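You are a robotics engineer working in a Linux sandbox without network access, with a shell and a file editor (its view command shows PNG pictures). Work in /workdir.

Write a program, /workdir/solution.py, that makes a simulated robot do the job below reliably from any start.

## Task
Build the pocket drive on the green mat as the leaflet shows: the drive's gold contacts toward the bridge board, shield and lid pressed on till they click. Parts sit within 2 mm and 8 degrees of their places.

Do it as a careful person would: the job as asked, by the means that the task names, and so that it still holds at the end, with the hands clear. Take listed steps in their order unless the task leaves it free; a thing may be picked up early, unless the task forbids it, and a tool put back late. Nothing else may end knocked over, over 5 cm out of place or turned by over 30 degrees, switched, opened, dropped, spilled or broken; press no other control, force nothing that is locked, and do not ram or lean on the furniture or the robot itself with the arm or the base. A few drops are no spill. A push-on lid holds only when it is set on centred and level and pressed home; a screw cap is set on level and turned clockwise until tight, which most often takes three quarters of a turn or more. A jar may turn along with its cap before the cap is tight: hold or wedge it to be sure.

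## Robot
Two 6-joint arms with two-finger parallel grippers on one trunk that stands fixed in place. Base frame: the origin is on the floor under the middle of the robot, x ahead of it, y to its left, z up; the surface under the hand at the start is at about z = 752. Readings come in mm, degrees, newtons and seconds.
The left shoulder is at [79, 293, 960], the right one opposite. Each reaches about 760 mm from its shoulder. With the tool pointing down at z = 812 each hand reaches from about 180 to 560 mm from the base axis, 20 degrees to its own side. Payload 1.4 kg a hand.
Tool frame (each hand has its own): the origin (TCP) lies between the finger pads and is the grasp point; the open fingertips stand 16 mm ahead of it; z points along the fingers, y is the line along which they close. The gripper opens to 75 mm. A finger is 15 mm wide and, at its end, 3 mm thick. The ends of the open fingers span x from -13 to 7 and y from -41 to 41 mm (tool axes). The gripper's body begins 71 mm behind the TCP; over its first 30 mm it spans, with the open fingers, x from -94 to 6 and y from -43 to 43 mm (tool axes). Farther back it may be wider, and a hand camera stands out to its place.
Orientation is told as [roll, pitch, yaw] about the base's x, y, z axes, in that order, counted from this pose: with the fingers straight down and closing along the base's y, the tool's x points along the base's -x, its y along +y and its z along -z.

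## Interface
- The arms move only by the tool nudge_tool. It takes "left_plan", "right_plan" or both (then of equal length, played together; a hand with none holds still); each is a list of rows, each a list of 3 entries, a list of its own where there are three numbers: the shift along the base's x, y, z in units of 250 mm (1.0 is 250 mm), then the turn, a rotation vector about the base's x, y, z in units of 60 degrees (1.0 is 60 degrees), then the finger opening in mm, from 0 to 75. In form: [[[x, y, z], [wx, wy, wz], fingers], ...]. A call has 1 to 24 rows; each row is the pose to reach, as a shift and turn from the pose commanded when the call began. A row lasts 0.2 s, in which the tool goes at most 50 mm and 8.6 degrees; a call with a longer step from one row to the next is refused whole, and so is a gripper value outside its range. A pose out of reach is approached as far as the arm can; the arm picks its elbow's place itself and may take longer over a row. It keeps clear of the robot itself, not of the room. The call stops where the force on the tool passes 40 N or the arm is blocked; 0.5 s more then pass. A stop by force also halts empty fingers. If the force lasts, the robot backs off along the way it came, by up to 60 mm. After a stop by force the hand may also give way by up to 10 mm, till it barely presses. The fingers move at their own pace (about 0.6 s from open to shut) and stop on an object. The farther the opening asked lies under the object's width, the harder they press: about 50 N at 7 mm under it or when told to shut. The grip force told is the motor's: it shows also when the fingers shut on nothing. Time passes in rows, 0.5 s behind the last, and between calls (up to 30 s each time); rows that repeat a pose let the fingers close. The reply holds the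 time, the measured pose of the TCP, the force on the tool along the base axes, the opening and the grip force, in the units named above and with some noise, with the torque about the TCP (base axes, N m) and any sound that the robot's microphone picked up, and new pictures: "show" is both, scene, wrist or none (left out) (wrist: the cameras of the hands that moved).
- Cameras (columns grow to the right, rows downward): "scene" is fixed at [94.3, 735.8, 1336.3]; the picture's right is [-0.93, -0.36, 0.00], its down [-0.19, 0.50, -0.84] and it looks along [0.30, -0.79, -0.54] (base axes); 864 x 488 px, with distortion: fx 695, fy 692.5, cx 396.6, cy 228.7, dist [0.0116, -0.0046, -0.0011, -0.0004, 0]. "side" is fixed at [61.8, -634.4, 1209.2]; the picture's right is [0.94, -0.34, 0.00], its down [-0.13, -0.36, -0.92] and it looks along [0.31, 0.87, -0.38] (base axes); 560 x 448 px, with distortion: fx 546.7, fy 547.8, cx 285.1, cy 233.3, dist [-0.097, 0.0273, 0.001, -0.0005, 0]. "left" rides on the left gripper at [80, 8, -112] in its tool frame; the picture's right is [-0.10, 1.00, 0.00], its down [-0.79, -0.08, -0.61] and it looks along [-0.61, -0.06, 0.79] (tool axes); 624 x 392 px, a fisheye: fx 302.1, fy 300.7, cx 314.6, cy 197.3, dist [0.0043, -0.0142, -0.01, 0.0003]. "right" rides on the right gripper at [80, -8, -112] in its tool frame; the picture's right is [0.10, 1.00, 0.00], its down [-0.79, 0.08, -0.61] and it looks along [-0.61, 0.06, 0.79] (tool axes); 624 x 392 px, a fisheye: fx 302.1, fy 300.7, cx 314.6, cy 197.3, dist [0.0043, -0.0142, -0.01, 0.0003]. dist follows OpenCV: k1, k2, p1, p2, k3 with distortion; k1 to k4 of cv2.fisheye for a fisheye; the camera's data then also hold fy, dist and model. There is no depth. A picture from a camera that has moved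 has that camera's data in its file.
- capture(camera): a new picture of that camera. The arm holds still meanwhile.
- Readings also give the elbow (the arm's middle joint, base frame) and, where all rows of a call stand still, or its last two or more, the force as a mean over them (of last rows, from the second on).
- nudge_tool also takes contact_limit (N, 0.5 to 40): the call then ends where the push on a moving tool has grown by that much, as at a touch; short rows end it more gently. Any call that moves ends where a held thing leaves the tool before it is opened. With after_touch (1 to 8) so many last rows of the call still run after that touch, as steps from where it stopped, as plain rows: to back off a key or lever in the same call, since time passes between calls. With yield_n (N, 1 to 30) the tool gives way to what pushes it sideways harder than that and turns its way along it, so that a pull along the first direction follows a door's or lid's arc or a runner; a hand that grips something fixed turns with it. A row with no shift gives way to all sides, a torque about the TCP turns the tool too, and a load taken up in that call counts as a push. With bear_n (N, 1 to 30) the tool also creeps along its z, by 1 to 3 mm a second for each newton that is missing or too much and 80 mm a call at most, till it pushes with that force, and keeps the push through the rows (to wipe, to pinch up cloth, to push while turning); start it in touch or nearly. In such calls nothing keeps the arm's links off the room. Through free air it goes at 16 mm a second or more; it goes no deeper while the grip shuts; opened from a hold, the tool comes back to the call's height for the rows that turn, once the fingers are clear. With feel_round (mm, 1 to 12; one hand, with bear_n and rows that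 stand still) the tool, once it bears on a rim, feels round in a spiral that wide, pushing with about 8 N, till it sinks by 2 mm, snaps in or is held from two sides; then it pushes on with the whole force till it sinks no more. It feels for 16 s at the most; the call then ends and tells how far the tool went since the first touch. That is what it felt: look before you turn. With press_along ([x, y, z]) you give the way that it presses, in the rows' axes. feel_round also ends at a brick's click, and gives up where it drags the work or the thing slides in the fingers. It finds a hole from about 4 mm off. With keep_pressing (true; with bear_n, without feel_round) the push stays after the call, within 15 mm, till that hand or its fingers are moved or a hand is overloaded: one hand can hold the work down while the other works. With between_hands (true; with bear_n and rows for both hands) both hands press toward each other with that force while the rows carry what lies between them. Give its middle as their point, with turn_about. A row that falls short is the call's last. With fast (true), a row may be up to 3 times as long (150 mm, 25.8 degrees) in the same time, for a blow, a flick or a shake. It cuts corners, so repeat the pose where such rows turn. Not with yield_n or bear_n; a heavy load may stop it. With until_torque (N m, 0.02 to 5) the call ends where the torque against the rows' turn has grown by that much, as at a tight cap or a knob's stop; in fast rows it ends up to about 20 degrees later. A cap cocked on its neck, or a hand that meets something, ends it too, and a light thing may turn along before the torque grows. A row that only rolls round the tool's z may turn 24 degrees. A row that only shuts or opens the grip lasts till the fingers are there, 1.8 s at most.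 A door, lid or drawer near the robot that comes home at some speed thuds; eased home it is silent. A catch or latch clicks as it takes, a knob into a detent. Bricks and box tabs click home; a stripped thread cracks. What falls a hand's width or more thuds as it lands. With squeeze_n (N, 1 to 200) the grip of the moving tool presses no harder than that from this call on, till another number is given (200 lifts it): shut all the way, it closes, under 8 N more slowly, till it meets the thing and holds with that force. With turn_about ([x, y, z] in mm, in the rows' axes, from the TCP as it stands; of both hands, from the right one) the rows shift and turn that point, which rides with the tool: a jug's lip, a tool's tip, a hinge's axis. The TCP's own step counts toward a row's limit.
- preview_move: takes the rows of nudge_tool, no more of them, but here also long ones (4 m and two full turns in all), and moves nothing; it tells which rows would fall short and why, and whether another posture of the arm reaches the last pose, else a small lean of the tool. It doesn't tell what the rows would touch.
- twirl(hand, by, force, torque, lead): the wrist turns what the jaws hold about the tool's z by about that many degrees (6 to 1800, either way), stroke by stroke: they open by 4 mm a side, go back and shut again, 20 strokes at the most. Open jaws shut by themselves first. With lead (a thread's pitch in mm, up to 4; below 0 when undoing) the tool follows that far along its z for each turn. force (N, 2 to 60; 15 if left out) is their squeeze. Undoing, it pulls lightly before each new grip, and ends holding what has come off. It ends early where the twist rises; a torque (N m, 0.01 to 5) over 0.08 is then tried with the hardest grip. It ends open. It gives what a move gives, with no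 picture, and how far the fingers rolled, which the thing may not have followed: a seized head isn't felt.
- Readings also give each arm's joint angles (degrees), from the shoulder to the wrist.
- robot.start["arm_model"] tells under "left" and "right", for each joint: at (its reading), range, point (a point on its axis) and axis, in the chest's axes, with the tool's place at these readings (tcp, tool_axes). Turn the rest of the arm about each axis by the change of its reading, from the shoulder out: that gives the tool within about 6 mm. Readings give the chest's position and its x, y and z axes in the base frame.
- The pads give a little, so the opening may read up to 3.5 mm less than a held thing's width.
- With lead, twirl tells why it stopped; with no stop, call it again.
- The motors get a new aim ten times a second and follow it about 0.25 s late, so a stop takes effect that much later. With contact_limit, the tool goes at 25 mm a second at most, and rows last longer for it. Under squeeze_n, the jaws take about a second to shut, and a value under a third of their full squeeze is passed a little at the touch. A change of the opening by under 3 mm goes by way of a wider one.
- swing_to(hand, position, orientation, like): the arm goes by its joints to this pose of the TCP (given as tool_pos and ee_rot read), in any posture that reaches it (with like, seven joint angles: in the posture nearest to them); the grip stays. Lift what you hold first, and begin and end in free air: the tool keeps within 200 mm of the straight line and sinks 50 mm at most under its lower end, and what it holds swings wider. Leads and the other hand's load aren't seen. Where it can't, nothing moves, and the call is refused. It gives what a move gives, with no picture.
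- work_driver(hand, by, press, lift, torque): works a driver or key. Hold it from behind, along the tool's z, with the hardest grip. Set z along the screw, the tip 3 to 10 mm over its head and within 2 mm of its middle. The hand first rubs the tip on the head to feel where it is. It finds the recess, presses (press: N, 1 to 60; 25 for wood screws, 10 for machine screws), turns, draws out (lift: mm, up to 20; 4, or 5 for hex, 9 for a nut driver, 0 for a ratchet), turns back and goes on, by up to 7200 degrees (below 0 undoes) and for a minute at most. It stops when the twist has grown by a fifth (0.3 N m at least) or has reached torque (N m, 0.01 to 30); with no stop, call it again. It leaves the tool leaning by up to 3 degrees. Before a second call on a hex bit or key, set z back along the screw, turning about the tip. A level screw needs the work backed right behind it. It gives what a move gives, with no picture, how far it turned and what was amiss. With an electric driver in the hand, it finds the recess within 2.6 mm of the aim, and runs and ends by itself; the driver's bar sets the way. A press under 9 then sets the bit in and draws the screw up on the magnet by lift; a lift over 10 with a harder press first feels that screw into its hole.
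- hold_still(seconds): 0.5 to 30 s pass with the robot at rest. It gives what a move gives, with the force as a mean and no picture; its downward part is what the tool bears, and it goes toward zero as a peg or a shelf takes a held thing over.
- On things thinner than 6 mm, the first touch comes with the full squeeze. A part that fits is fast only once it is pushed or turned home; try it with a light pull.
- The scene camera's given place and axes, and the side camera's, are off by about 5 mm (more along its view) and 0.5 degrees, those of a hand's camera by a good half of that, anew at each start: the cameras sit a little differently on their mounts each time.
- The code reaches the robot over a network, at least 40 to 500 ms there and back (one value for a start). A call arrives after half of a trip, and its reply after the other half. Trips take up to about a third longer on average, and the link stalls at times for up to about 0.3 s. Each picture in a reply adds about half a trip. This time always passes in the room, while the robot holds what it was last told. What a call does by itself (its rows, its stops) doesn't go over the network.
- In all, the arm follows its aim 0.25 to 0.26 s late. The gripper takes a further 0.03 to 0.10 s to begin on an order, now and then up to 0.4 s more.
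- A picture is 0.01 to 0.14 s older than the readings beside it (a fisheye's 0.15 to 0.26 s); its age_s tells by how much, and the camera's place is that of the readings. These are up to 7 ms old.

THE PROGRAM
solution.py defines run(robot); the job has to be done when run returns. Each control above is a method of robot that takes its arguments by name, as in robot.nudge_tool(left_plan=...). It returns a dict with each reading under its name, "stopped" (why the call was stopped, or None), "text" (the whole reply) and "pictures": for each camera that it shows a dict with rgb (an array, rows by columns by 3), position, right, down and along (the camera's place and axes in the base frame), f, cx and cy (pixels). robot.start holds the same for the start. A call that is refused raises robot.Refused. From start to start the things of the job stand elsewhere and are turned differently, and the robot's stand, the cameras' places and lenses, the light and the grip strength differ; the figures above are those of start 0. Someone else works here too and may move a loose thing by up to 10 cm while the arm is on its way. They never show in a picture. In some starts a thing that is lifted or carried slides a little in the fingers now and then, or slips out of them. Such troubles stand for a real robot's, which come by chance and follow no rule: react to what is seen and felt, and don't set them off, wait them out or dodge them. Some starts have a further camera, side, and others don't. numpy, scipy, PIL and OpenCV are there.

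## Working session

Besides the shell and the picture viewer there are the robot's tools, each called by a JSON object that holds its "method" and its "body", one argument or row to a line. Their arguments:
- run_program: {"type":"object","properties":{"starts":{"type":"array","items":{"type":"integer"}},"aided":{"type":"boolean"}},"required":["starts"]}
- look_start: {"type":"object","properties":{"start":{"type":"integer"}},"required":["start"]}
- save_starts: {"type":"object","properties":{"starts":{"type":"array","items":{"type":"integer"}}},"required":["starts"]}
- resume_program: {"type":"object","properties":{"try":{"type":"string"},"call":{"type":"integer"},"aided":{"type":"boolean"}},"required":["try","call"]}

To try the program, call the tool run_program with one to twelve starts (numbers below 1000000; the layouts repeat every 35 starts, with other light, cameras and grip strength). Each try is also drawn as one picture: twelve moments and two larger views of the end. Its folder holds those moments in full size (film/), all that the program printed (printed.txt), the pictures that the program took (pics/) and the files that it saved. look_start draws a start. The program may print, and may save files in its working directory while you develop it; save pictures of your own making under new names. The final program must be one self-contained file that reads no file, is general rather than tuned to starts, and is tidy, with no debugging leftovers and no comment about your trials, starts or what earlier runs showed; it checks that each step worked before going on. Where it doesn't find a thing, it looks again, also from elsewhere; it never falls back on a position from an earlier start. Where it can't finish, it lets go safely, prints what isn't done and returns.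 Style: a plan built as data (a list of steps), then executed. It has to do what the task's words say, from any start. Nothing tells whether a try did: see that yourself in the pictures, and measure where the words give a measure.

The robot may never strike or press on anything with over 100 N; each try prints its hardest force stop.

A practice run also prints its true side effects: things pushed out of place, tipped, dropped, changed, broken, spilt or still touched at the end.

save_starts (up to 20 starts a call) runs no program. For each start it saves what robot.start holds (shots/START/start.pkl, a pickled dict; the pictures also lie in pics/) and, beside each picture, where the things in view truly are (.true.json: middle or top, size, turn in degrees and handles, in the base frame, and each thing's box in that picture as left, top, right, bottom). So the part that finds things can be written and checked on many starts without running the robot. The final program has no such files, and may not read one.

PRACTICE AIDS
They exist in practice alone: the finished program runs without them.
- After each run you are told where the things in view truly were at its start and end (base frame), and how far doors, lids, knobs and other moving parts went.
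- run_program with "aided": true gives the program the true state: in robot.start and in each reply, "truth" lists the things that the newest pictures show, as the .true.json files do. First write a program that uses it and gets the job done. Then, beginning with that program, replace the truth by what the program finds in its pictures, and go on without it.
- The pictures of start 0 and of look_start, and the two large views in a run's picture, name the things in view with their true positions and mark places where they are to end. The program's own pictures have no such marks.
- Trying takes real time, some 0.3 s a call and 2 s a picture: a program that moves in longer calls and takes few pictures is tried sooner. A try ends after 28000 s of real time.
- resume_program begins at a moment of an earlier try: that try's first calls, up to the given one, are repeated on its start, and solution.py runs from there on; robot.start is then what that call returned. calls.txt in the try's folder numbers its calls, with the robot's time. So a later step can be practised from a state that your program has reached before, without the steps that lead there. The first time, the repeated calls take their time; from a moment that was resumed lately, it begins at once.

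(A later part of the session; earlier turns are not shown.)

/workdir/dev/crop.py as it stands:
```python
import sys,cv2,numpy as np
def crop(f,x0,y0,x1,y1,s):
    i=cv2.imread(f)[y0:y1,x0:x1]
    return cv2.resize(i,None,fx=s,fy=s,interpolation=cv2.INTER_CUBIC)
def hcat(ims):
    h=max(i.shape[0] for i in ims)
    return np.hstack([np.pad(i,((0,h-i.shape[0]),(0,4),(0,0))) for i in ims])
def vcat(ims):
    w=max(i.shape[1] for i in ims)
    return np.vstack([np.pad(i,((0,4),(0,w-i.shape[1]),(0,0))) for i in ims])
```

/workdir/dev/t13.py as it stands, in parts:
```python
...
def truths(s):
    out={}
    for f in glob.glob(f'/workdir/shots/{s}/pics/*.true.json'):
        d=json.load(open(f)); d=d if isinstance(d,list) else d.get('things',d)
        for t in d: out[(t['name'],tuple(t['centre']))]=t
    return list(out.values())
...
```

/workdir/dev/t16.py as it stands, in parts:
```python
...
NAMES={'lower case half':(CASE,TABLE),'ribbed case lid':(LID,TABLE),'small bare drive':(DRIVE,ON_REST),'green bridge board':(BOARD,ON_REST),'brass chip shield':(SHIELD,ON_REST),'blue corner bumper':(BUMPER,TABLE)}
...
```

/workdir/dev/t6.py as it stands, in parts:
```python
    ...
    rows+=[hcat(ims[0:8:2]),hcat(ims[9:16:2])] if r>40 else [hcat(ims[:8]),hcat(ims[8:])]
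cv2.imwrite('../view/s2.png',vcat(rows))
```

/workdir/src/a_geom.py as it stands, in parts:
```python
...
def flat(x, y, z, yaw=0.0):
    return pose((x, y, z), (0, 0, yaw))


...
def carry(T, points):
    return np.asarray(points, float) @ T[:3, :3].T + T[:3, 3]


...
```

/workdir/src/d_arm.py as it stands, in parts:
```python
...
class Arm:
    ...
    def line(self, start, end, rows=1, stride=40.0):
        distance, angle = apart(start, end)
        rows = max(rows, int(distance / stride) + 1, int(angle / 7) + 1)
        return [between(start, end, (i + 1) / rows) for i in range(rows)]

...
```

```bash
cd /workdir && cat src/e_world.py
```

```text
# ---------------------------------------------------------------- what is known of the table

class Thing:
    """A part. It lies loose (`place` tells where), is held (`in_hand`), or is fitted (`seat`, in the case's frame)."""

    def __init__(self, world, kind, score):
        self.world, self.kind, self.score = world, kind, score
        self.slot = slice(len(world.state), len(world.state) + 4)
        self.in_hand = self.seat = None
        self.measured = False

    @property
    def place(self):
        if self.seat is not None:
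            return self.world.case.place @ self.seat
        return flat(*self.world.state[self.slot])


@dataclass
class Sight:
    """A picture of a hand's camera, with the fingers masked."""
    view: View
    arm: Arm
    joints: np.ndarray
    gain: np.ndarray

    @property
    def camera(self):
        return self.arm.camera_at(self.joints, self.arm.errors)


def tinted(fit, gain):
    """Whether the coloured faces of a fitted shape have their colours."""
    votes = {}
    for name, (colour, area) in fit.colours.items():
        tint = TINTS.get(name.split()[0])
        if tint and name.endswith("top"):
            votes.setdefault(tint, []).append((colour_maps(np.maximum(colour, 0), gain)[tint], area))
    return all(sum((share - 0.3) * area for share, area in faces) >= 0 for faces in votes.values())


def believable(fit, kind, gain, least_seen=0.45):
    return fit is not None and fit.misfit < (0.48 if kind.big else 0.56) and fit.seen > least_seen and tinted(fit, gain)


def fit_noise(fit):
    """Covariance of a fitted pose, with the errors that sharpness and shading cause."""
    eye = inv(fit.T)[:3, 3]
    along = np.r_[eye, 0, 0, 0] * 0.0018
    return (2 * inv(fit.info + spread(30, 30, 30, 20, 20, 20)) + np.outer(along, along)
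            + np.diag(np.square([0.1, 0.1, 0.1, 0.1, 0.1, 0.05])))


class World:
    """One Kalman filter over the errors of both arms and the places of the loose parts, and a map of the free mat."""

    def __init__(self, robot):
        self.robot = robot
        self.arms = [Arm(robot, "left"), Arm(robot, "right")]
        count = len(ERROR_SIGMAS)
        self.slots = {arm: slice(i * count, (i + 1) * count) for i, arm in enumerate(self.arms)}
        self.state, self.cov = np.zeros(2 * count), np.diag(np.tile(ERROR_SIGMAS, 2) ** 2)
        self.loose, self.fitted, self.case = [], [], None
        self.levels = {BOARD: ON_REST, SHIELD: ON_REST, DRIVE: ON_REST}
        self.gains, self.last_joints = {}, {arm: arm.joints for arm in self.arms}
        self.tip_fits, self.close_looks = {arm: [] for arm in self.arms}, dict.fromkeys(self.arms, 0)
        self.plot = Plot(100, 820, -460, 500, 4.0)
        self.green, self.weight = (np.zeros(self.plot.xy.shape[:2]) for _ in range(2))

    # -------- the filter

    def add(self, kind, x, y, yaw, score, z=None):
        thing = Thing(self, kind, score)
        self.state = np.r_[self.state, x, y, self.levels.get(kind, TABLE) if z is None else z, yaw]
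        self.cov = np.pad(self.cov, (0, 4))
        self.put(thing, flat(*self.state[thing.slot]), 30, 30)
        self.loose.append(thing)
        return thing

    def put(self, thing, place, sigma, sigma_yaw):
        """Forgets where a thing was and takes it to be about here."""
        self.state[thing.slot] = np.r_[place[:3, 3], yaw_of(place)]
        self.cov[thing.slot], self.cov[:, thing.slot] = 0, 0
        sigma_z = 0.1 if place[2, 3] < TABLE + 1 else 0.3
        self.cov[thing.slot, thing.slot] = np.diag(np.square([sigma, sigma, sigma_z, sigma_yaw]))

    def disturb(self, thing, sigma):
        self.cov[thing.slot, thing.slot] += np.diag([sigma, sigma, 0, sigma]) ** 2

    def _share_errors(self):
        for arm, slot in self.slots.items():
            arm.errors = self.state[slot].copy()

    def _expect(self, sight, thing, state):
        """The thing's pose in the camera's frame at this state, and its slope by the state."""
        arm, slot = sight.arm, self.slots[sight.arm]

        def seen(x):
            return inv(arm.camera_at(sight.joints, x[slot])) @ flat(*x[thing.slot])

        T, slope = seen(state), np.zeros((6, len(state)))
        for i in np.r_[slot, thing.slot]:
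            nudged = state.copy()
            nudged[i] += 1e-3
            slope[:, i] = to_six(inv(T) @ seen(nudged)) / 1e-3
        return T, slope

    def _update(self, sight, thing, fit, limit=40.0):
        """Takes in a fitted pose, unless it is at odds with what is known."""
        state = self.state
        for _ in range(2):
            T, slope = self._expect(sight, thing, state)
            surprise = to_six(inv(T) @ fit.T) + slope @ (state - self.state)
            weight = inv(slope @ self.cov @ slope.T + fit_noise(fit))
            gain = self.cov @ slope.T @ weight
            state = self.state + gain @ surprise
        trace("update", thing.kind.name, to_six(inv(self._expect(sight, thing, self.state)[0]) @ fit.T), surprise @ weight @ surprise, fit.misfit, fit.seen)
        if surprise @ weight @ surprise > limit:
            return False
        self.state, self.cov = state, self.cov - gain @ slope @ self.cov
        self._share_errors()
        thing.measured, thing.score = True, 2.0
        self.close_looks[sight.arm] += thing.kind.big
        return True

    def height_doubt(self, arm):
        """Standard deviation of the height of the fingertips where they are now."""
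        slot, steps = self.slots[arm], np.eye(len(arm.errors)) * 1e-3
        slope = np.array([(arm.camera_at(arm.joints, arm.errors + step) @ arm.tips - arm.hand)[2, 3] for step in steps])
        return math.sqrt(slope @ self.cov[slot, slot] @ slope) / 1e-3

    # -------- pictures

    def see(self, arm):
        """Takes in the picture of the arm's last reply."""
        view = View(arm.reply["pictures"][arm.name])
        keep = np.ones(len(self.state))
        keep[self.slots[arm]][PLAY] = math.exp(-0.4 - np.abs(arm.joints - self.last_joints[arm]).mean() / 10)
        self.last_joints[arm] = arm.joints
        self.state, self.cov = self.state * keep, self.cov * np.outer(keep, keep)
        self.cov[self.slots[arm], self.slots[arm]] += np.diag((1 - keep[self.slots[arm]] ** 2) * ERROR_SIGMAS ** 2)
        self._share_errors()
        gain = mat_gain(view.rgb)
        if gain is not None or arm not in self.gains:
            self.gains[arm] = np.ones(3, np.float32) if gain is None else gain
        if len(self.tip_fits[arm]) < 5 and arm.held is None and arm.width > 50:
            self._find_tips(arm, view)
        fingers = Shape(finger_blocks(arm.width, body=True)).cover(view, arm.tips, 2)
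        fingers[275:] = True
        sight = Sight(view.masked(fingers), arm, arm.joints, self.gains[arm])
        if self.close_looks[arm] >= 2 and arm.held is None:
            self.map_mat(sight.view, sight.camera, sight.gain, 10.0)
        return sight

    def _find_tips(self, arm, view):
        """Measures where the fingertips are in the camera's frame."""
        lower = np.zeros((view.height, view.width), bool)
        lower[232:] = True
        fit = refine(view.masked(lower), Shape(finger_blocks(arm.width)), inv(arm.mount),
                     spread(4, 4, 4, 0.2, 0.1, 0.2), reach=16)
        if fit is not None and fit.misfit < 0.5:
            self.tip_fits[arm].append(to_six(arm.mount @ fit.T))
            arm.tips = inv(arm.mount) @ from_six(np.median(self.tip_fits[arm], 0))
            trace("tips", arm.name, self.tip_fits[arm][-1], fit.misfit)

    def map_mat(self, view, camera, gain, trust):
        maps, shown = self.plot.paint(view, camera, TABLE, gain, 58 if trust > 1 else 72)
        self.weight = np.where(shown, np.minimum(self.weight, 3) + trust, self.weight)
        self.green += shown * (maps["green"] - self.green) * trust / np.maximum(self.weight, trust)

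    def mat_bounds(self):
        """Least and greatest x and y of the green mat."""
        green = cv2.morphologyEx((self.green > 0.45).astype(np.uint8), cv2.MORPH_OPEN, np.ones((5, 5), np.uint8))
        count, labels, stats, _ = cv2.connectedComponentsWithStats(green)
        large = [i for i in range(1, count) if stats[i, cv2.CC_STAT_AREA] * self.plot.step ** 2 > 7000]
        if not large:
            raise Trouble("the green mat is not in view")
        points = self.plot.xy[np.isin(labels, large)]
        return points.min(0), points.max(0)

    def candidates(self, view, camera, gain, kind, near=None, radius=400.0):
        """(score, x, y, yaw) of what looks like this kind of part on the mat, and a test for what the picture shows."""
        low, high = self.mat_bounds()
        low, high = low - 14, high + 14
        if near is not None:
            low, high = np.maximum(low, near - radius), np.minimum(high, near + radius)
        if (high - low).min() < 20:
            return []
        plot = Plot(low[0], high[0], low[1], high[1], 3.0 if kind.big else 2.0)
        maps, _ = plot.paint(view, camera, self.levels.get(kind, TABLE) + kind.face, gain, 72)
        found = [c for c in plot.search(maps, kind, 6 if kind is BUMPER else 3) if c[0] > 0.42]
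        others = [t for t in self.loose + self.fitted if t.measured and t.kind.big and t.kind is not kind]
        return [c for c in found if not any(self.covers(t, c[1:3]) for t in others if t.kind is not CASE or kind is BUMPER)]

    @staticmethod
    def covers(thing, xy, margin=0.0):
        local = carry(inv(thing.place), (*xy, TABLE))
        return bool((np.abs(local[:2]) < np.array(thing.kind.half[:2]) + margin).all())

    def glance(self, view, camera, gain, kinds):
        """Notes what a far picture seems to show, to be checked from close by."""
        for kind in kinds:
            for score, x, y, yaw in self.candidates(view, camera, gain, kind):
                same = [t for t in self.loose if t.kind is kind
                        and norm(t.place[:2, 3] - (x, y)) < 18 + 0.4 * kind.radius]
                if not same:
                    self.add(kind, x, y, yaw, score)
                elif not same[0].measured:
                    same[0].score = min(1.9, max(same[0].score, score) + 0.1)

    def _hide_others(self, sight, thing):
        """The picture without the parts that sit in the case or in the hand."""
        hidden, eye = np.zeros_like(sight.view.hidden), inv(sight.camera)
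        for other in self.fitted if thing is self.case else []:
            hidden |= other.kind.shape.cover(sight.view, eye @ other.place, 4)
        held = sight.arm.held
        if held is not None:
            hidden |= held.kind.shape.cover(sight.view, sight.arm.tips @ held.in_hand, 4)
        return sight.view.masked(hidden)

    def measure(self, sight, thing, least_seen=0.45):
        """Fits a thing about where it is expected, and takes the result in."""
        T, slope = self._expect(sight, thing, self.state)
        doubt = 2 * slope @ self.cov @ slope.T + np.diag([1.0, 1.0, 1.0, 0.5, 0.5, 1.0])
        reach = 2 * sight.view.focal[0] * math.sqrt(np.trace(doubt[:3, :3])) / norm(T[:3, 3])
        fit = refine(self._hide_others(sight, thing), thing.kind.shape, T, inv(doubt), reach=min(max(reach, 4), 16))
        if believable(fit, thing.kind, sight.gain, least_seen) and self._update(sight, thing, fit):
            return fit
        trace("not measured", thing.kind.name, fit and (fit.misfit, fit.seen, tinted(fit, sight.gain)))
        return None

    def identify(self, sight, kind, x, y, yaw, view=None):
        """The best fit of a kind of part at a spot, of all the ways in which it may be turned."""
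        view, eye = view or sight.view, inv(sight.camera)
        yaws = {CASE: (0, 180), BUMPER: range(0, 360, 30), SHIELD: (0, 30, 60)}.get(kind, (0,))
        lean = 0.7 if self.close_looks[sight.arm] >= 2 else 3.0
        prior = spread(8, 8, 3 * lean, lean, lean, 20)
        guesses = [eye @ flat(x, y, self.levels.get(kind, TABLE), yaw + turn) for turn in yaws]
        fits = [refine(view, kind.shape, T, prior, reach=16 if kind.big else 4, fine=False, steps=8 if kind.big else 3)
                for T in guesses]
        rough = sorted(((f, T) for f, T in zip(fits, guesses) if f is not None), key=lambda pair: pair[0].misfit)
        fits = [refine(view, kind.shape, T, prior, start=f.T) for f, T in rough[:4]]
        fits = [f for f in fits if believable(f, kind, sight.gain)]
        trace("identify", kind.name, x, y, [(round(f.misfit, 2), int(f.explained / 1000), round(yaw_of(sight.camera @ f.T))) for f in fits])
        return max(fits, key=lambda f: f.explained if kind is CASE else -f.misfit, default=None)

    def hunt(self, sight, thing):
        """Searches a picture for a thing that is not just where it was expected; the nearest of its kind will do."""
        near = thing.place[:2, 3]
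        found = self.candidates(sight.view, sight.camera, sight.gain, thing.kind, near, 140)
        for _, x, y, yaw in sorted(found, key=lambda c: norm(near - c[1:3]) - 60 * c[0]):
            fit = self.identify(sight, thing.kind, x, y, yaw, self._hide_others(sight, None))
            if fit is None:
                continue
            before, place = thing.place, sight.camera @ fit.T
            self.put(thing, flat(*place[:2, 3], self.levels.get(thing.kind, TABLE), yaw_of(place)), 30, 30)
            if self._update(sight, thing, fit):
                self.loose = [t for t in self.loose if t is thing or t.kind is not thing.kind
                              or (t.kind is BUMPER and norm(t.place[:2, 3] - place[:2, 3]) > 13)]
                return fit
            self.put(thing, before, 30, 30)
        return None

    def spot(self, sight, thing, least_seen=0.45):
        return (thing.measured and self.measure(sight, thing, least_seen)) or self.hunt(sight, thing)
```

View /workdir/start0/pics/000_scene.png

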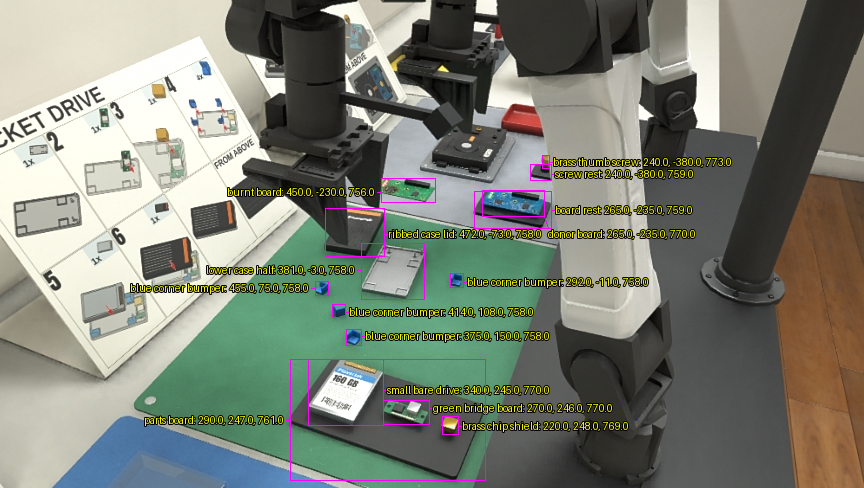

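```bash
cd /workdir && cat dev/lib.py dev/t13.py dev/t16.py dev/t23.py dev/base.py; ls view runs runs/005_* | head -120
```

```text
import sys,os,glob,pickle,json,time
os.environ.setdefault('OPENBLAS_NUM_THREADS','1')
for _f in sorted(glob.glob('/workdir/src/[a-z]_*.py')): exec(compile(open(_f).read(),_f,'exec'))
sys.path.insert(0,'/workdir/dev')
from crop import hcat,vcat
def loadpic(path):
    path=path[:-4] if path.endswith('.png') else path
    d=json.load(open(path+'.json')); d['rgb']=cv2.imread(path+'.png')[...,::-1]
    return View(d)
def overlay(view,items,s=5,pad=10,box=None,plain=False):
    px=np.vstack([view.project(carry(T,sh.points)) for sh,T in items])
    lo=np.maximum(px.min(0)-pad,0).astype(int); hi=np.minimum(px.max(0)+pad,(view.width,view.height)).astype(int)
    if box is not None: lo,hi=np.array(box[:2]),np.array(box[2:])
    im=cv2.resize(view.rgb[lo[1]:hi[1],lo[0]:hi[0],::-1],None,fx=s,fy=s,interpolation=cv2.INTER_CUBIC)
    if plain: return im
    for sh,T in items:
        c,o=sh.draw(view,T,np.r_[lo,hi-lo],s); l=sh.label[o][c]
        e=np.zeros(l.shape,bool); e[:-1]|=l[1:]!=l[:-1]; e[:,:-1]|=l[:,1:]!=l[:,:-1]
        im[e]=(0,0,255)
    return im
def rectify(view,T,x0,x1,y0,y1,z,s):
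    X,Y=np.meshgrid(np.arange(x0,x1,1/s)+.5/s,np.arange(y1,y0,-1/s)-.5/s)
    px=view.project(carry(T,np.dstack([X,Y,np.full_like(X,z)]))).astype(np.float32)
    return cv2.remap(view.rgb[...,::-1],px[...,0],px[...,1],cv2.INTER_CUBIC)
np.set_printoptions(suppress=True,precision=2,linewidth=170)
from lib import *
from collections import Counter
names=Counter(); 
def truths(s):
    out={}
    for f in glob.glob(f'/workdir/shots/{s}/pics/*.true.json'):
        d=json.load(open(f)); d=d if isinstance(d,list) else d.get('things',d)
        for t in d: out[(t['name'],tuple(t['centre']))]=t
    return list(out.values())
if __name__=='__main__':
  for s in range(35):
    T=truths(s); st=pickle.load(open(f'/workdir/shots/{s}/start.pkl','rb'))
    names.update({t['name'] for t in T})
    d=lambda t:min(np.hypot(t['centre'][0]-60,t['centre'][1]-y) for y in (300,-300))
    g=lambda n:[t for t in T if t['name']==n]
    bb=g('burnt board'); 
    print(s,st['chest position'][2],'|',' '.join('%s %s'%(k,','.join('%d'%d(t) for t in g(n))) for k,n in (('C','lower case half'),('L','ribbed case lid'),('D','small bare drive'),('G','green bridge board'),('S','brass chip shield'),('B','blue corner bumper'))),'| burnt',[(t['centre'][:2],t['yaw']) for t in bb])
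  print(names)
from t13 import *
NAMES={'lower case half':(CASE,TABLE),'ribbed case lid':(LID,TABLE),'small bare drive':(DRIVE,ON_REST),'green bridge board':(BOARD,ON_REST),'brass chip shield':(SHIELD,ON_REST),'blue corner bumper':(BUMPER,TABLE)}
if __name__=='__main__':
  res={n:[] for n in NAMES}
  for s in range(int(sys.argv[1]),35,2):
    T=truths(s); st=pickle.load(open(f'/workdir/shots/{s}/start.pkl','rb'))
    for c in ('scene','side','left','right'):
        v=View(st['pictures'][c]); g=mat_gain(v.rgb)
        if g is None: print(s,c,'no gain'); continue
        if c in('left','right'): v=v.masked(Shape(finger_blocks(75,True)).cover(v,inv(v.told)@pose(st[c+'_tool_pos'])@flat(0,0,-16),6))
        for n,(k,z) in NAMES.items():
            t0=time.time(); maps,shown=BENCH.paint(v,v.told,z+k.face,g,72); F=BENCH.search(maps,k,6 if k is BUMPER else 2)
            ts=[t for t in T if t['name']==n]
            for sc,x,y,yaw in F:
                d=min([np.hypot(t['centre'][0]-x,t['centre'][1]-y) for t in ts]+[999]); res[n].append((c,sc,d,s,x,y))
  for n,r in res.items():
    for cs in (('scene','side'),('left','right')):
        tp=[x[1] for x in r if x[0] in cs and x[2]<40]; fp=sorted([(round(x[1],2),x[3],x[0][:2],int(x[4]),int(x[5])) for x in r if x[0] in cs and x[2]>=60])[::-1]
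        print(n,cs[0],len(tp),np.percentile(tp,[5,15,30,50,90]),fp[:4],fp[len(fp)//10][0])
from t16 import *
class Fake: pass
for s in range(int(sys.argv[1]),35,2):
    T=truths(s); rb=Fake(); rb.start=st=pickle.load(open(f'/workdir/shots/{s}/start.pkl','rb')); t0=time.time()
    w=World(rb); V=[]
    for c in ('scene','side'):
        v=View(st['pictures'][c]); g=mat_gain(v.rgb)
        if g is not None: V.append((v,v.told,g))
    for a in w.arms: si=w.see(a); V.append((si.view,si.camera,si.gain))
    for v in V: w.map_mat(*v,1.0)
    for v in V: w.glance(*v,[CASE,LID,DRIVE,BOARD,SHIELD,BUMPER])
    line=[]
    for n,(k,z) in NAMES.items():
        ts=[t for t in T if t['name']==n]; L=sorted([t for t in w.loose if t.kind is k],key=lambda t:-t.score)[:len(ts)+1]
        line.append(k.name[:3]+' '+' '.join('%.1f/%d'%(t.score,min(np.hypot(*(np.array(u['centre'][:2])-t.place[:2,3])) for u in ts)) for t in L))
    lo,hi=w.mat_bounds(); print(s,lo.astype(int),(hi-lo).astype(int),[len(f) for f in w.tip_fits.values()],' | '.join(line),'%.0fs'%(time.time()-t0))
import math, time, pickle
import numpy as np, cv2
from scipy.spatial.transform import Rotation as Rot
R0=np.diag([-1.,1.,-1.])
def rpy(r): return Rot.from_euler('xyz',r,degrees=True).as_matrix()@R0
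def torpy(R): return Rot.from_matrix(R@R0.T).as_euler('xyz',degrees=True)
LOG=[]
class Arm:
    def __init__(s,robot,h):
        s.r=robot; s.h=h; st=robot.start
        s.p=np.array(st[h+'_tool_pos']); s.R=rpy(st[h+'_ee_rot']); s.g=75.; s.last=st
    def note(s,tag,rep):
        s.last=rep
        h=s.h
        LOG.append(dict(tag=tag,hand=h,cmd_p=s.p.copy(),cmd_R=s.R.copy(),rep={k:v for k,v in rep.items()}))
        if 0: print(tag,"t",rep['clock'],'cmd',s.p.round(1),torpy(s.R).round(1),'got',rep[h+'_tool_pos'],rep[h+'_ee_rot'],'F',rep[h+'_force'],'w',rep[h+'_gripper_width'],rep[h+'_grip_force'],'q',rep[h+'_joint angles'],rep['stopped'])
    def go(s,p=None,e=None,g=None,tag='go',step=40,hold=0,show=None,R=None,**kw):
        p=s.p if p is None else np.array(p,float); R=(s.R if e is None else rpy(e)) if R is None else R
        if g is not None: s.g=g
        d=p-s.p; w=Rot.from_matrix(R@s.R.T).as_rotvec(degrees=True)
        n=max(1,int(np.ceil(max(np.linalg.norm(d)/step,np.linalg.norm(w)/8))))
        m=int(np.ceil(n/(24-hold)))
        for j in range(m):
            k=int(np.ceil(n/m))
            rows=[[list(d/m*i/k/250),list(w/m*i/k/60),s.g] for i in range(1,k+1)]
            if j==m-1: rows+=[rows[-1]]*hold
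            a={s.h+'_plan':rows}
            if show and j==m-1: a['show']=show
            rep=s.r.nudge_tool(**a,**kw)
        s.p=p; s.R=R
        s.note(tag,rep)
        return rep
    def snap(s,tag='snap',cam=None):
        rep=s.r.capture(camera=cam or s.h)
        LOG.append(dict(tag=tag,hand=s.h,cmd_p=s.p.copy(),cmd_R=s.R.copy(),rep=dict(rep)))
        return rep
def dump(): pickle.dump(LOG,open('log.pkl','wb'))
def truth(st,name): return [t for t in st['truth'] if t['name']==name]
def Rx(a): c,s=math.cos(math.radians(a)),math.sin(math.radians(a)); return np.array([[1,0,0],[0,c,-s],[0,s,c]])
def Ry(a): c,s=math.cos(math.radians(a)),math.sin(math.radians(a)); return np.array([[c,0,s],[0,1,0],[-s,0,c]])
def Rz(a): c,s=math.cos(math.radians(a)),math.sin(math.radians(a)); return np.array([[c,-s,0],[s,c,0],[0,0,1]])
LIM=np.array([[-148,173],[-88,118],[2,175],[-88,88],[2,178],[-118,118]],float)
TOOL=np.array([44.,0,166.3]); SG={'left':1,'right':-1}
def fk(h,q,par=(20,264,252.24,13.76,74,44,166.3)):
    s=SG[h]; A=Rz(-s*q[0]); b=q[1]+q[2]+q[3]
    W=np.array([60,300*s,960.])+A@(np.array([par[0],0,0])+Ry(q[1])[:,2]*par[1]+Ry(q[1]+q[2]-par[3])[:,2]*par[2]+Ry(b)[:,2]*par[4])
    R=A@Ry(b-180)@Rx(s*(q[4]-90))@Rz(s*q[5])@R0
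    return W+R@np.array([par[5],0,par[6]]),R
def ik(h,p,R):
    s=SG[h]; W=np.array(p)-R@TOOL-[60,300*s,960]
    phi=math.degrees(math.atan2(W[1],W[0])); M=Rz(-phi)@R@R0
    b,q5,q6=Rot.from_matrix(M).as_euler('YXZ',degrees=True); b+=180
    r=math.hypot(W[0],W[1])-20-74*math.sin(math.radians(b)); z=W[2]-74*math.cos(math.radians(b))
    c=(r*r+z*z-264**2-252.24**2)/(2*264*252.24)
    if abs(c)>0.995: return None
    e=math.acos(c); q2=math.degrees(math.atan2(r,z)-math.atan2(252.24*math.sin(e),264+252.24*math.cos(e))); q3=math.degrees(e)+13.76
    return np.array([-s*phi,q2,q3,b-q2-q3,90+s*q5,s*q6])
def margin(h,p,R):
    q=ik(h,p,R)
    return -1 if q is None else min((q-LIM[:,0]).min(),(LIM[:,1]-q).min(),q[2]-25)
def q6(rep,h): return np.delete(rep[h+'_joint angles'],2)
CAMP={'left':np.array([80,8,-112.]),'right':np.array([80,-8,-112.])}
def spheres(h,p,R):
    loc=[(0,0,5,14),(-8,0,-20,25),(-20,0,-50,42),(-15,0,-85,48),(-70,0,-85,48),(-44,0,-130,40),(-44,0,-170,45),(80,CAMP[h][1],-118,24),(50,0,-128,12),(20,0,-138,12)]
    return np.array([np.r_[p+R@l[:3],l[3]] for l in loc])
def gap(A,B): return (np.linalg.norm(A[:,None,:3]-B[None,:,:3],axis=2)-A[:,None,3]-B[None,:,3]).min()
def show_pose(H,V,d,point,dist,rng,extra=None,near=None):
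    """d: direction from the point to the camera in the holder's tool frame"""
    from scipy.optimize import minimize
    d=np.array(d,float); d/=np.linalg.norm(d); best=None
    def build(x):
        ph,Rh=fk(H,x[:6]); P=ph+Rh@point
        ray=np.array([-0.42+x[7]*.003,x[8]*.01,1.]); ray/=np.linalg.norm(ray)
        want=-Rh@d
        Rv=Rot.from_rotvec(want*np.radians(x[6])).as_matrix()@Rot.align_vectors([want],[R0@ray])[0].as_matrix()@R0
        return ph,Rh,P-Rv@(CAMP[V]+ray*dist),Rv
    def cost(x):
        ph,Rh,pv,Rv=build(x); A=spheres(H,ph,Rh); B=spheres(V,pv,Rv)
        if extra is not None: A=np.vstack([A,[np.r_[ph+Rh@e[:3],e[3]] for e in extra]])
        m=min(margin(H,ph,Rh),margin(V,pv,Rv))
        c=max(0,10-m)*5+max(0,10-gap(A,B))*3
        for S in (A,B): c+=max(0,830-(S[:,2]-S[:,3]).min())+max(0,230-(S[:,0]-S[:,3]).min())+max(0,(S[:,0]+S[:,3]).max()-600)
        c+=(x[7]**2+x[8]**2/4)/200+(Rh[2,2]+1)**2+(Rv[2,2]+1)**2+abs(ph[1])/100+max(0,ph[2]-1050)/50
        if m>0:
            qv=ik(V,pv,Rv)
            for dq in (4,8,15,25): c+=max(0,10-gap(A,spheres(V,*fk(V,qv-[dq,0,0,0,0,0]))))
        return c
    for k in range(14):
        xs=[np.r_[rng.uniform(0,50),rng.uniform(-10,50),rng.uniform(50,130),rng.uniform(-60,70),rng.uniform(20,160),rng.uniform(-110,110),rng.uniform(-180,180),0,0] for _ in range(150)]
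        r=minimize(cost,min(xs,key=cost),method='Nelder-Mead',options=dict(maxfev=700,adaptive=True))
        if best is None or r.fun<best.fun: best=r
        if best.fun<1.2: break
    return best.fun,build(best.x)
def goq(a,p,R,tag='goq',show=None):
    q0=ik(a.h,a.p,a.R); q1=ik(a.h,p,R); n=int(max(abs(q1-q0).max()/4,np.linalg.norm(p-a.p)/25))+1
    P=[fk(a.h,q0+(q1-q0)*i/n) for i in range(1,n+1)]
    for i in range(0,n,24):
        rows=[[list((pp-a.p)/250),list(Rot.from_matrix(RR@a.R.T).as_rotvec(degrees=True)/60),a.g] for pp,RR in P[i:i+24]]
        rep=a.r.nudge_tool(**{a.h+'_plan':rows}); a.p,a.R=P[i:i+24][-1]
        if 'reach' in rep['text'] or rep['stopped']:
            print(tag,a.h,'short',rep['stopped'],[l for l in rep['text'].split('\n') if 'reach' in l][:1]); a.p=np.array(rep[a.h+'_tool_pos']); a.R=rpy(rep[a.h+'_ee_rot']); return False
    a.note(tag,rep); return True
def present(Ha,Va,poses,tag):
    for ph,Rh,pv,Rv in poses:
        qv=ik(Va.h,pv,Rv); qo=qv.copy(); qo[0]-=45
        q=ik(Va.h,Va.p,Va.R); q[0]=min(q[0],qo[0]); goq(Va,*fk(Va.h,q))
        goq(Ha,ph,Rh)
        goq(Va,*fk(Va.h,qo)); goq(Va,pv,Rv)
        Va.go(hold=2,tag=tag,show='wrist')
        goq(Va,*fk(Va.h,qo))
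def play(a,P,hold=0,**kw):
    rows=[[list((pp-a.p)/250),list(Rot.from_matrix(RR@a.R.T).as_rotvec(degrees=True)/60),a.g] for pp,RR in P]
    rep=a.r.nudge_tool(**{a.h+'_plan':rows+[rows[-1]]*hold},**kw); a.p,a.R=P[-1]; return rep
runs:
003_start3
004_start0
005_start0
005_start14
005_start19
005_start31
006_start15
006_start32
006_start7
007_start15
008_start15
009_start0
009_start7
010_start15
011_start0

runs/005_start0:
calls.txt
film
film.png
log.pkl
pics
printed.txt
solution.py

runs/005_start14:
calls.txt
film
film.png
log.pkl
pics
printed.txt
solution.py

runs/005_start19:
calls.txt
film
film.png
log.pkl
pics
printed.txt
solution.py

runs/005_start31:
calls.txt
film
film.png
log.pkl
pics
printed.txt
solution.py

view:
leaf.png
m_board.png
m_bumper.png
m_drive.png
m_lid.png
m_shield.png
s1.png
s2.png
```

View /workdir/view/leaf.png

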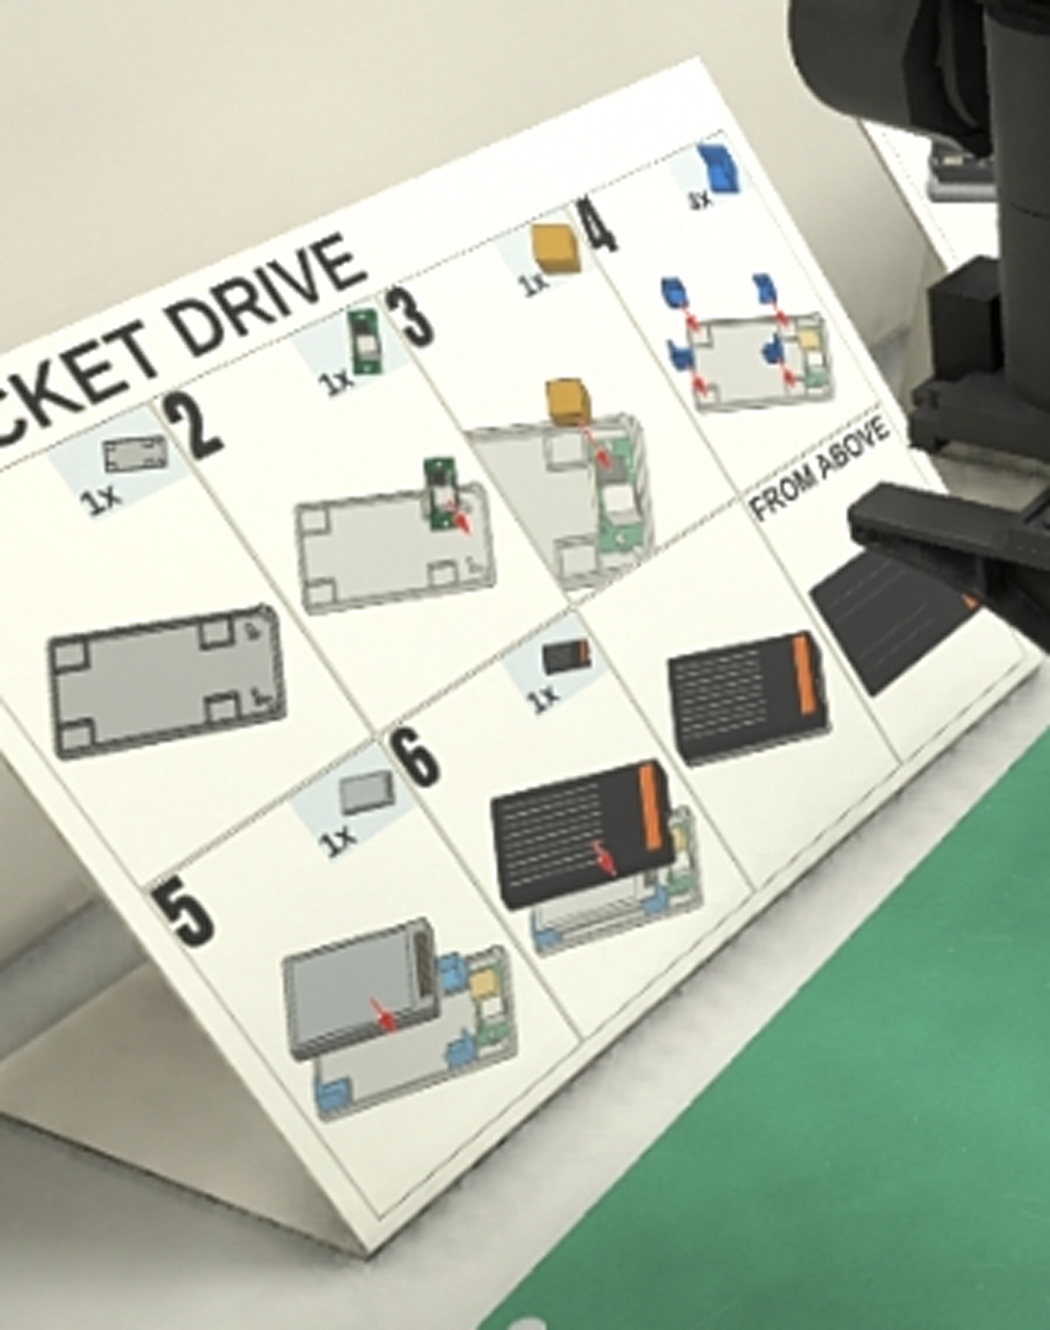

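```bash
cd /workdir && ls runs/005_start0/pics | head -60; cat dev/crop.py; python - <<'E'
import sys; sys.path.insert(0,'dev')
import cv2,glob
from crop import *
fs=sorted(glob.glob('runs/005_start0/pics/*.png'))
print(len(fs))
ims=[cv2.imread(f) for f in fs if cv2.imread(f).shape[1]==624]
sel=ims[2::max(1,len(ims)//6)][:6]
cv2.imwrite('view/s1.png',vcat([hcat(sel[:2]),hcat(sel[2:4]),hcat(sel[4:6])]))
E
cd dev; python t13.py
```

```text
000_left.json
000_left.png
000_right.json
000_right.png
000_scene.json
000_scene.png
000_side.json
000_side.png
005_right.json
005_right.png
006_right.json
006_right.png
007_right.json
007_right.png
009_right.json
009_right.png
010_right.json
010_right.png
011_right.json
011_right.png
013_right.json
013_right.png
014_right.json
014_right.png
015_right.json
015_right.png
017_right.json
017_right.png
018_right.json
018_right.png
019_right.json
019_right.png
021_right.json
021_right.png
022_right.json
022_right.png
023_right.json
023_right.png
025_right.json
025_right.png
026_right.json
026_right.png
028_right.json
028_right.png
029_right.json
029_right.png
031_right.json
031_right.png
032_right.json
032_right.png
033_right.json
033_right.png
035_right.json
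035_right.png
037_right.json
037_right.png
038_right.json
038_right.png
040_right.json
040_right.png
import sys,cv2,numpy as np
def crop(f,x0,y0,x1,y1,s):
    i=cv2.imread(f)[y0:y1,x0:x1]
    return cv2.resize(i,None,fx=s,fy=s,interpolation=cv2.INTER_CUBIC)
def hcat(ims):
    h=max(i.shape[0] for i in ims)
    return np.hstack([np.pad(i,((0,h-i.shape[0]),(0,4),(0,0))) for i in ims])
def vcat(ims):
    w=max(i.shape[1] for i in ims)
    return np.vstack([np.pad(i,((0,4),(0,w-i.shape[1]),(0,0))) for i in ims])
56
0 960.0 | C 437 L 470 D 285 G 216 S 168 B 454,402,348,370 | burnt [([450.0, -230.0], -90.0)]
1 960.1 | C 329 L 508 D 498 G 434 S 389 B 419,383,382,532 | burnt [([550.0, -380.0], -90.0)]
2 960.1 | C 358 L 488 D 359 G 301 S 262 B 359,441,505,301 | burnt [([450.0, -280.0], -90.0)]
3 960.0 | C 532 L 298 D 403 G 343 S 303 B 466,261,369,441 | burnt [([500.0, -280.0], -90.0)]
4 960.1 | C 604 L 496 D 490 G 424 S 376 B 388,437,453,359 | burnt []
5 960.0 | C 561 L 391 D 505 G 440 S 394 B 392,471,536,449 | burnt []
6 959.9 | C 517 L 396 D 480 G 412 S 364 B 599,353,353,266 | burnt []
7 960.1 | C 446 L 354 D 391 G 326 S 280 B 475,195,285,408 | burnt [([450.0, -280.0], -90.0)]
8 959.9 | C 380 L 581 D 580 G 513 S 464 B 491,497,455,422 | burnt []
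9 959.9 | C 593 L 540 D 474 G 407 S 359 B 599,441,367,399 | burnt [([600.0, -280.0], -90.0)]
10 960.1 | C 574 L 380 D 440 G 390 S 357 B 275,468,349,532 | burnt []
11 959.8 | C 564 L 567 D 447 G 378 S 328 B 442,398,457,396 | burnt []
12 960.0 | C 443 L 612 D 485 G 420 S 375 B 281,331,310,620 | burnt []
13 960.0 | C 579 L 506 D 530 G 462 S 413 B 321,406,468,337 | burnt []
14 960.0 | C 417 L 507 D 436 G 367 S 317 B 199,312,411,226 | burnt [([500.0, -230.0], -90.0)]
15 960.0 | C 513 L 366 D 438 G 370 S 323 B 334,349,340,290 | burnt [([500.0, -280.0], -90.0)]
16 960.1 | C 536 L 401 D 553 G 486 S 440 B 456,409,368,423 | burnt []
17 959.9 | C 598 L 418 D 573 G 506 S 459 B 324,504,387,436 | burnt []
18 960.1 | C 472 L 382 D 500 G 434 S 388 B 575,285,549,556 | burnt []
19 959.9 | C 426 L 561 D 493 G 435 S 394 B 620,378,371,480 | burnt []
20 960.0 | C 202 L 347 D 481 G 435 S 405 B 337,447,257,373 | burnt [([450.0, -430.0], -90.0)]
21 960.0 | C 580 L 507 D 568 G 498 S 448 B 491,505,439,461 | burnt []
22 960.0 | C 566 L 431 D 426 G 364 S 321 B 502,316,527,570 | burnt []
23 960.0 | C 416 L 328 D 446 G 392 S 356 B 478,271,360,324 | burnt []
24 960.1 | C 380 L 485 D 471 G 401 S 351 B 294,470,339,423 | burnt []
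25 960.0 | C 515 L 502 D 532 G 463 S 412 B 390,323,390,365 | burnt [([550.0, -280.0], -90.0)]
26 959.9 | C 584 L 355 D 470 G 406 S 360 B 389,415,344,561 | burnt []
27 959.8 | C 435 L 409 D 619 G 580 S 530 B 483,505,488,425 | burnt []
28 960.0 | C 337 L 403 D 487 G 418 S 370 B 380,518,287,449 | burnt []
29 960.0 | C 423 L 544 D 458 G 389 S 339 B 271,394,405,408 | burnt []
30 960.0 | C 476 L 347 D 295 G 238 S 201 B 531,371,427,419 | burnt []
31 960.1 | C 344 L 436 D 457 G 399 S 359 B 313,444,312,489 | burnt []
32 960.0 | C 473 L 474 D 399 G 333 S 286 B 375,305,304,477 | burnt [([500.0, -280.0], -90.0)]
33 960.0 | C 561 L 383 D 489 G 424 S 378 B 468,398,234,444 | burnt []
34 960.0 | C 432 L 408 D 308 G 240 S 192 B 230,313,326,310 | burnt [([450.0, -230.0], -90.0)]
Counter({'small bare drive': 35, 'head stack': 35, 'brass chip shield': 35, 'donor board': 35, 'ribbed case lid': 35, 'lower case half': 35, 'blue corner bumper': 35, 'parts board': 35, 'green bridge board': 35, 'board rest': 34, 'blue magnet yoke': 23, 'silver magnet yoke': 17, 'brass thumb screw': 13, 'burnt board': 12, 'screw rest': 8, 'white air filter': 7, 'scrap tray': 3, 'clear service cover': 1})
```

View /workdir/view/s1.png

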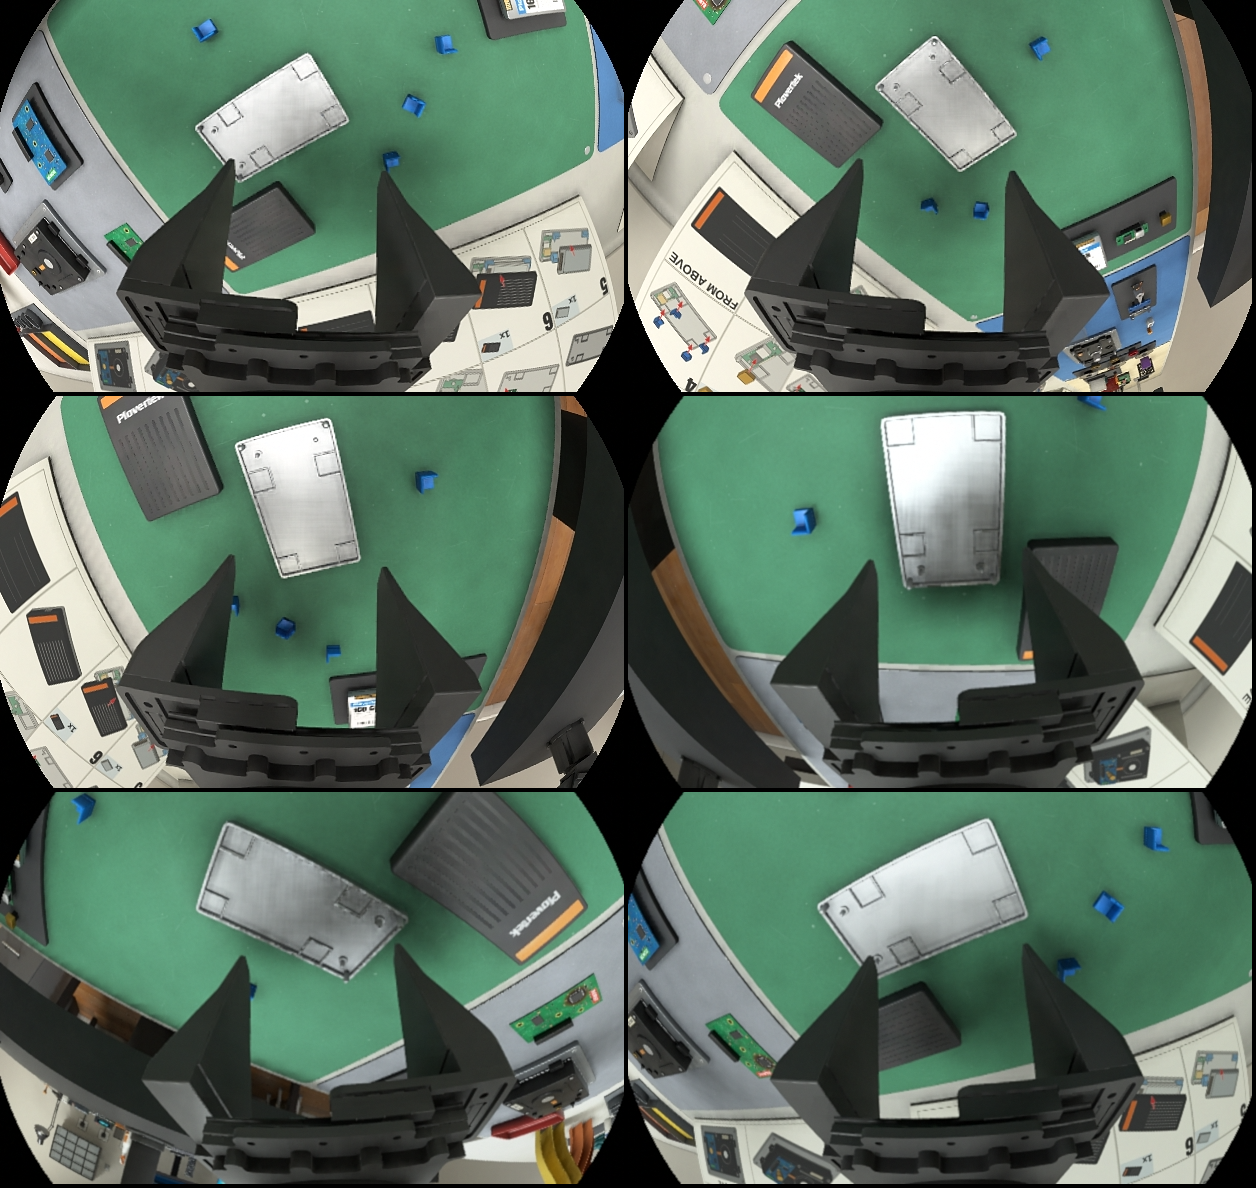

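```bash
cd /workdir/dev && cat > t24.py <<'E'
from t16 import *
import matplotlib
E
python -c "import matplotlib; print(matplotlib.__version__)"; cat > t24.py <<'E'
from t16 import *
tiles=[]
for s in range(35):
    T=truths(s); im=np.full((260,300,3),255,np.uint8)
    P=lambda x,y:(int(150-y*0.42),int(330-x*0.42))
    for y in (300,-300):
        cv2.circle(im,P(60,y),int(500*.42),(200,200,200),1)
    for t in T:
        c=t['centre']; sz=t['size']; R=flat(c[0],c[1],0,t['yaw'])
        col={'lower case half':(0,0,255),'ribbed case lid':(0,0,0),'blue corner bumper':(255,0,0),'parts board':(120,120,120),'small bare drive':(0,160,0),'green bridge board':(0,160,0),'brass chip shield':(0,160,220)}.get(t['name'],(220,180,220))
        pts=carry(R,[(a*sz[0]/2,b*sz[1]/2,0) for a,b in ((1,1),(-1,1),(-1,-1),(1,-1))])
        cv2.polylines(im,[np.array([P(*p[:2]) for p in pts],np.int32)],True,col,1)
        if t['name'] in NAMES: cv2.line(im,P(*c[:2]),P(*carry(R,(sz[0]/2,0,0))[:2]),col,1)
    cv2.putText(im,str(s),(3,15),0,.5,(0,0,0)); tiles.append(im)
cv2.imwrite('../view/s2.png',vcat([hcat(tiles[i:i+6]) for i in range(0,35,6)]))
print(truths(0)[0])
E
python t24.py
```

```text
{'name': 'lower case half', 'centre': [381.0, -3.0, 758.0], 'size': [110.0, 64.0, 12.0], 'yaw': -84.0, 'tilt': 0, 'foot_top_z': [752.0, 764.0], 'box': [123, 80, 219, 153]}Traceback (most recent call last):
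  File "<string>", line 1, in <module>
    import matplotlib; print(matplotlib.__version__)
    ^^^^^^^^^^^^^^^^^
ModuleNotFoundError: No module named 'matplotlib'
```

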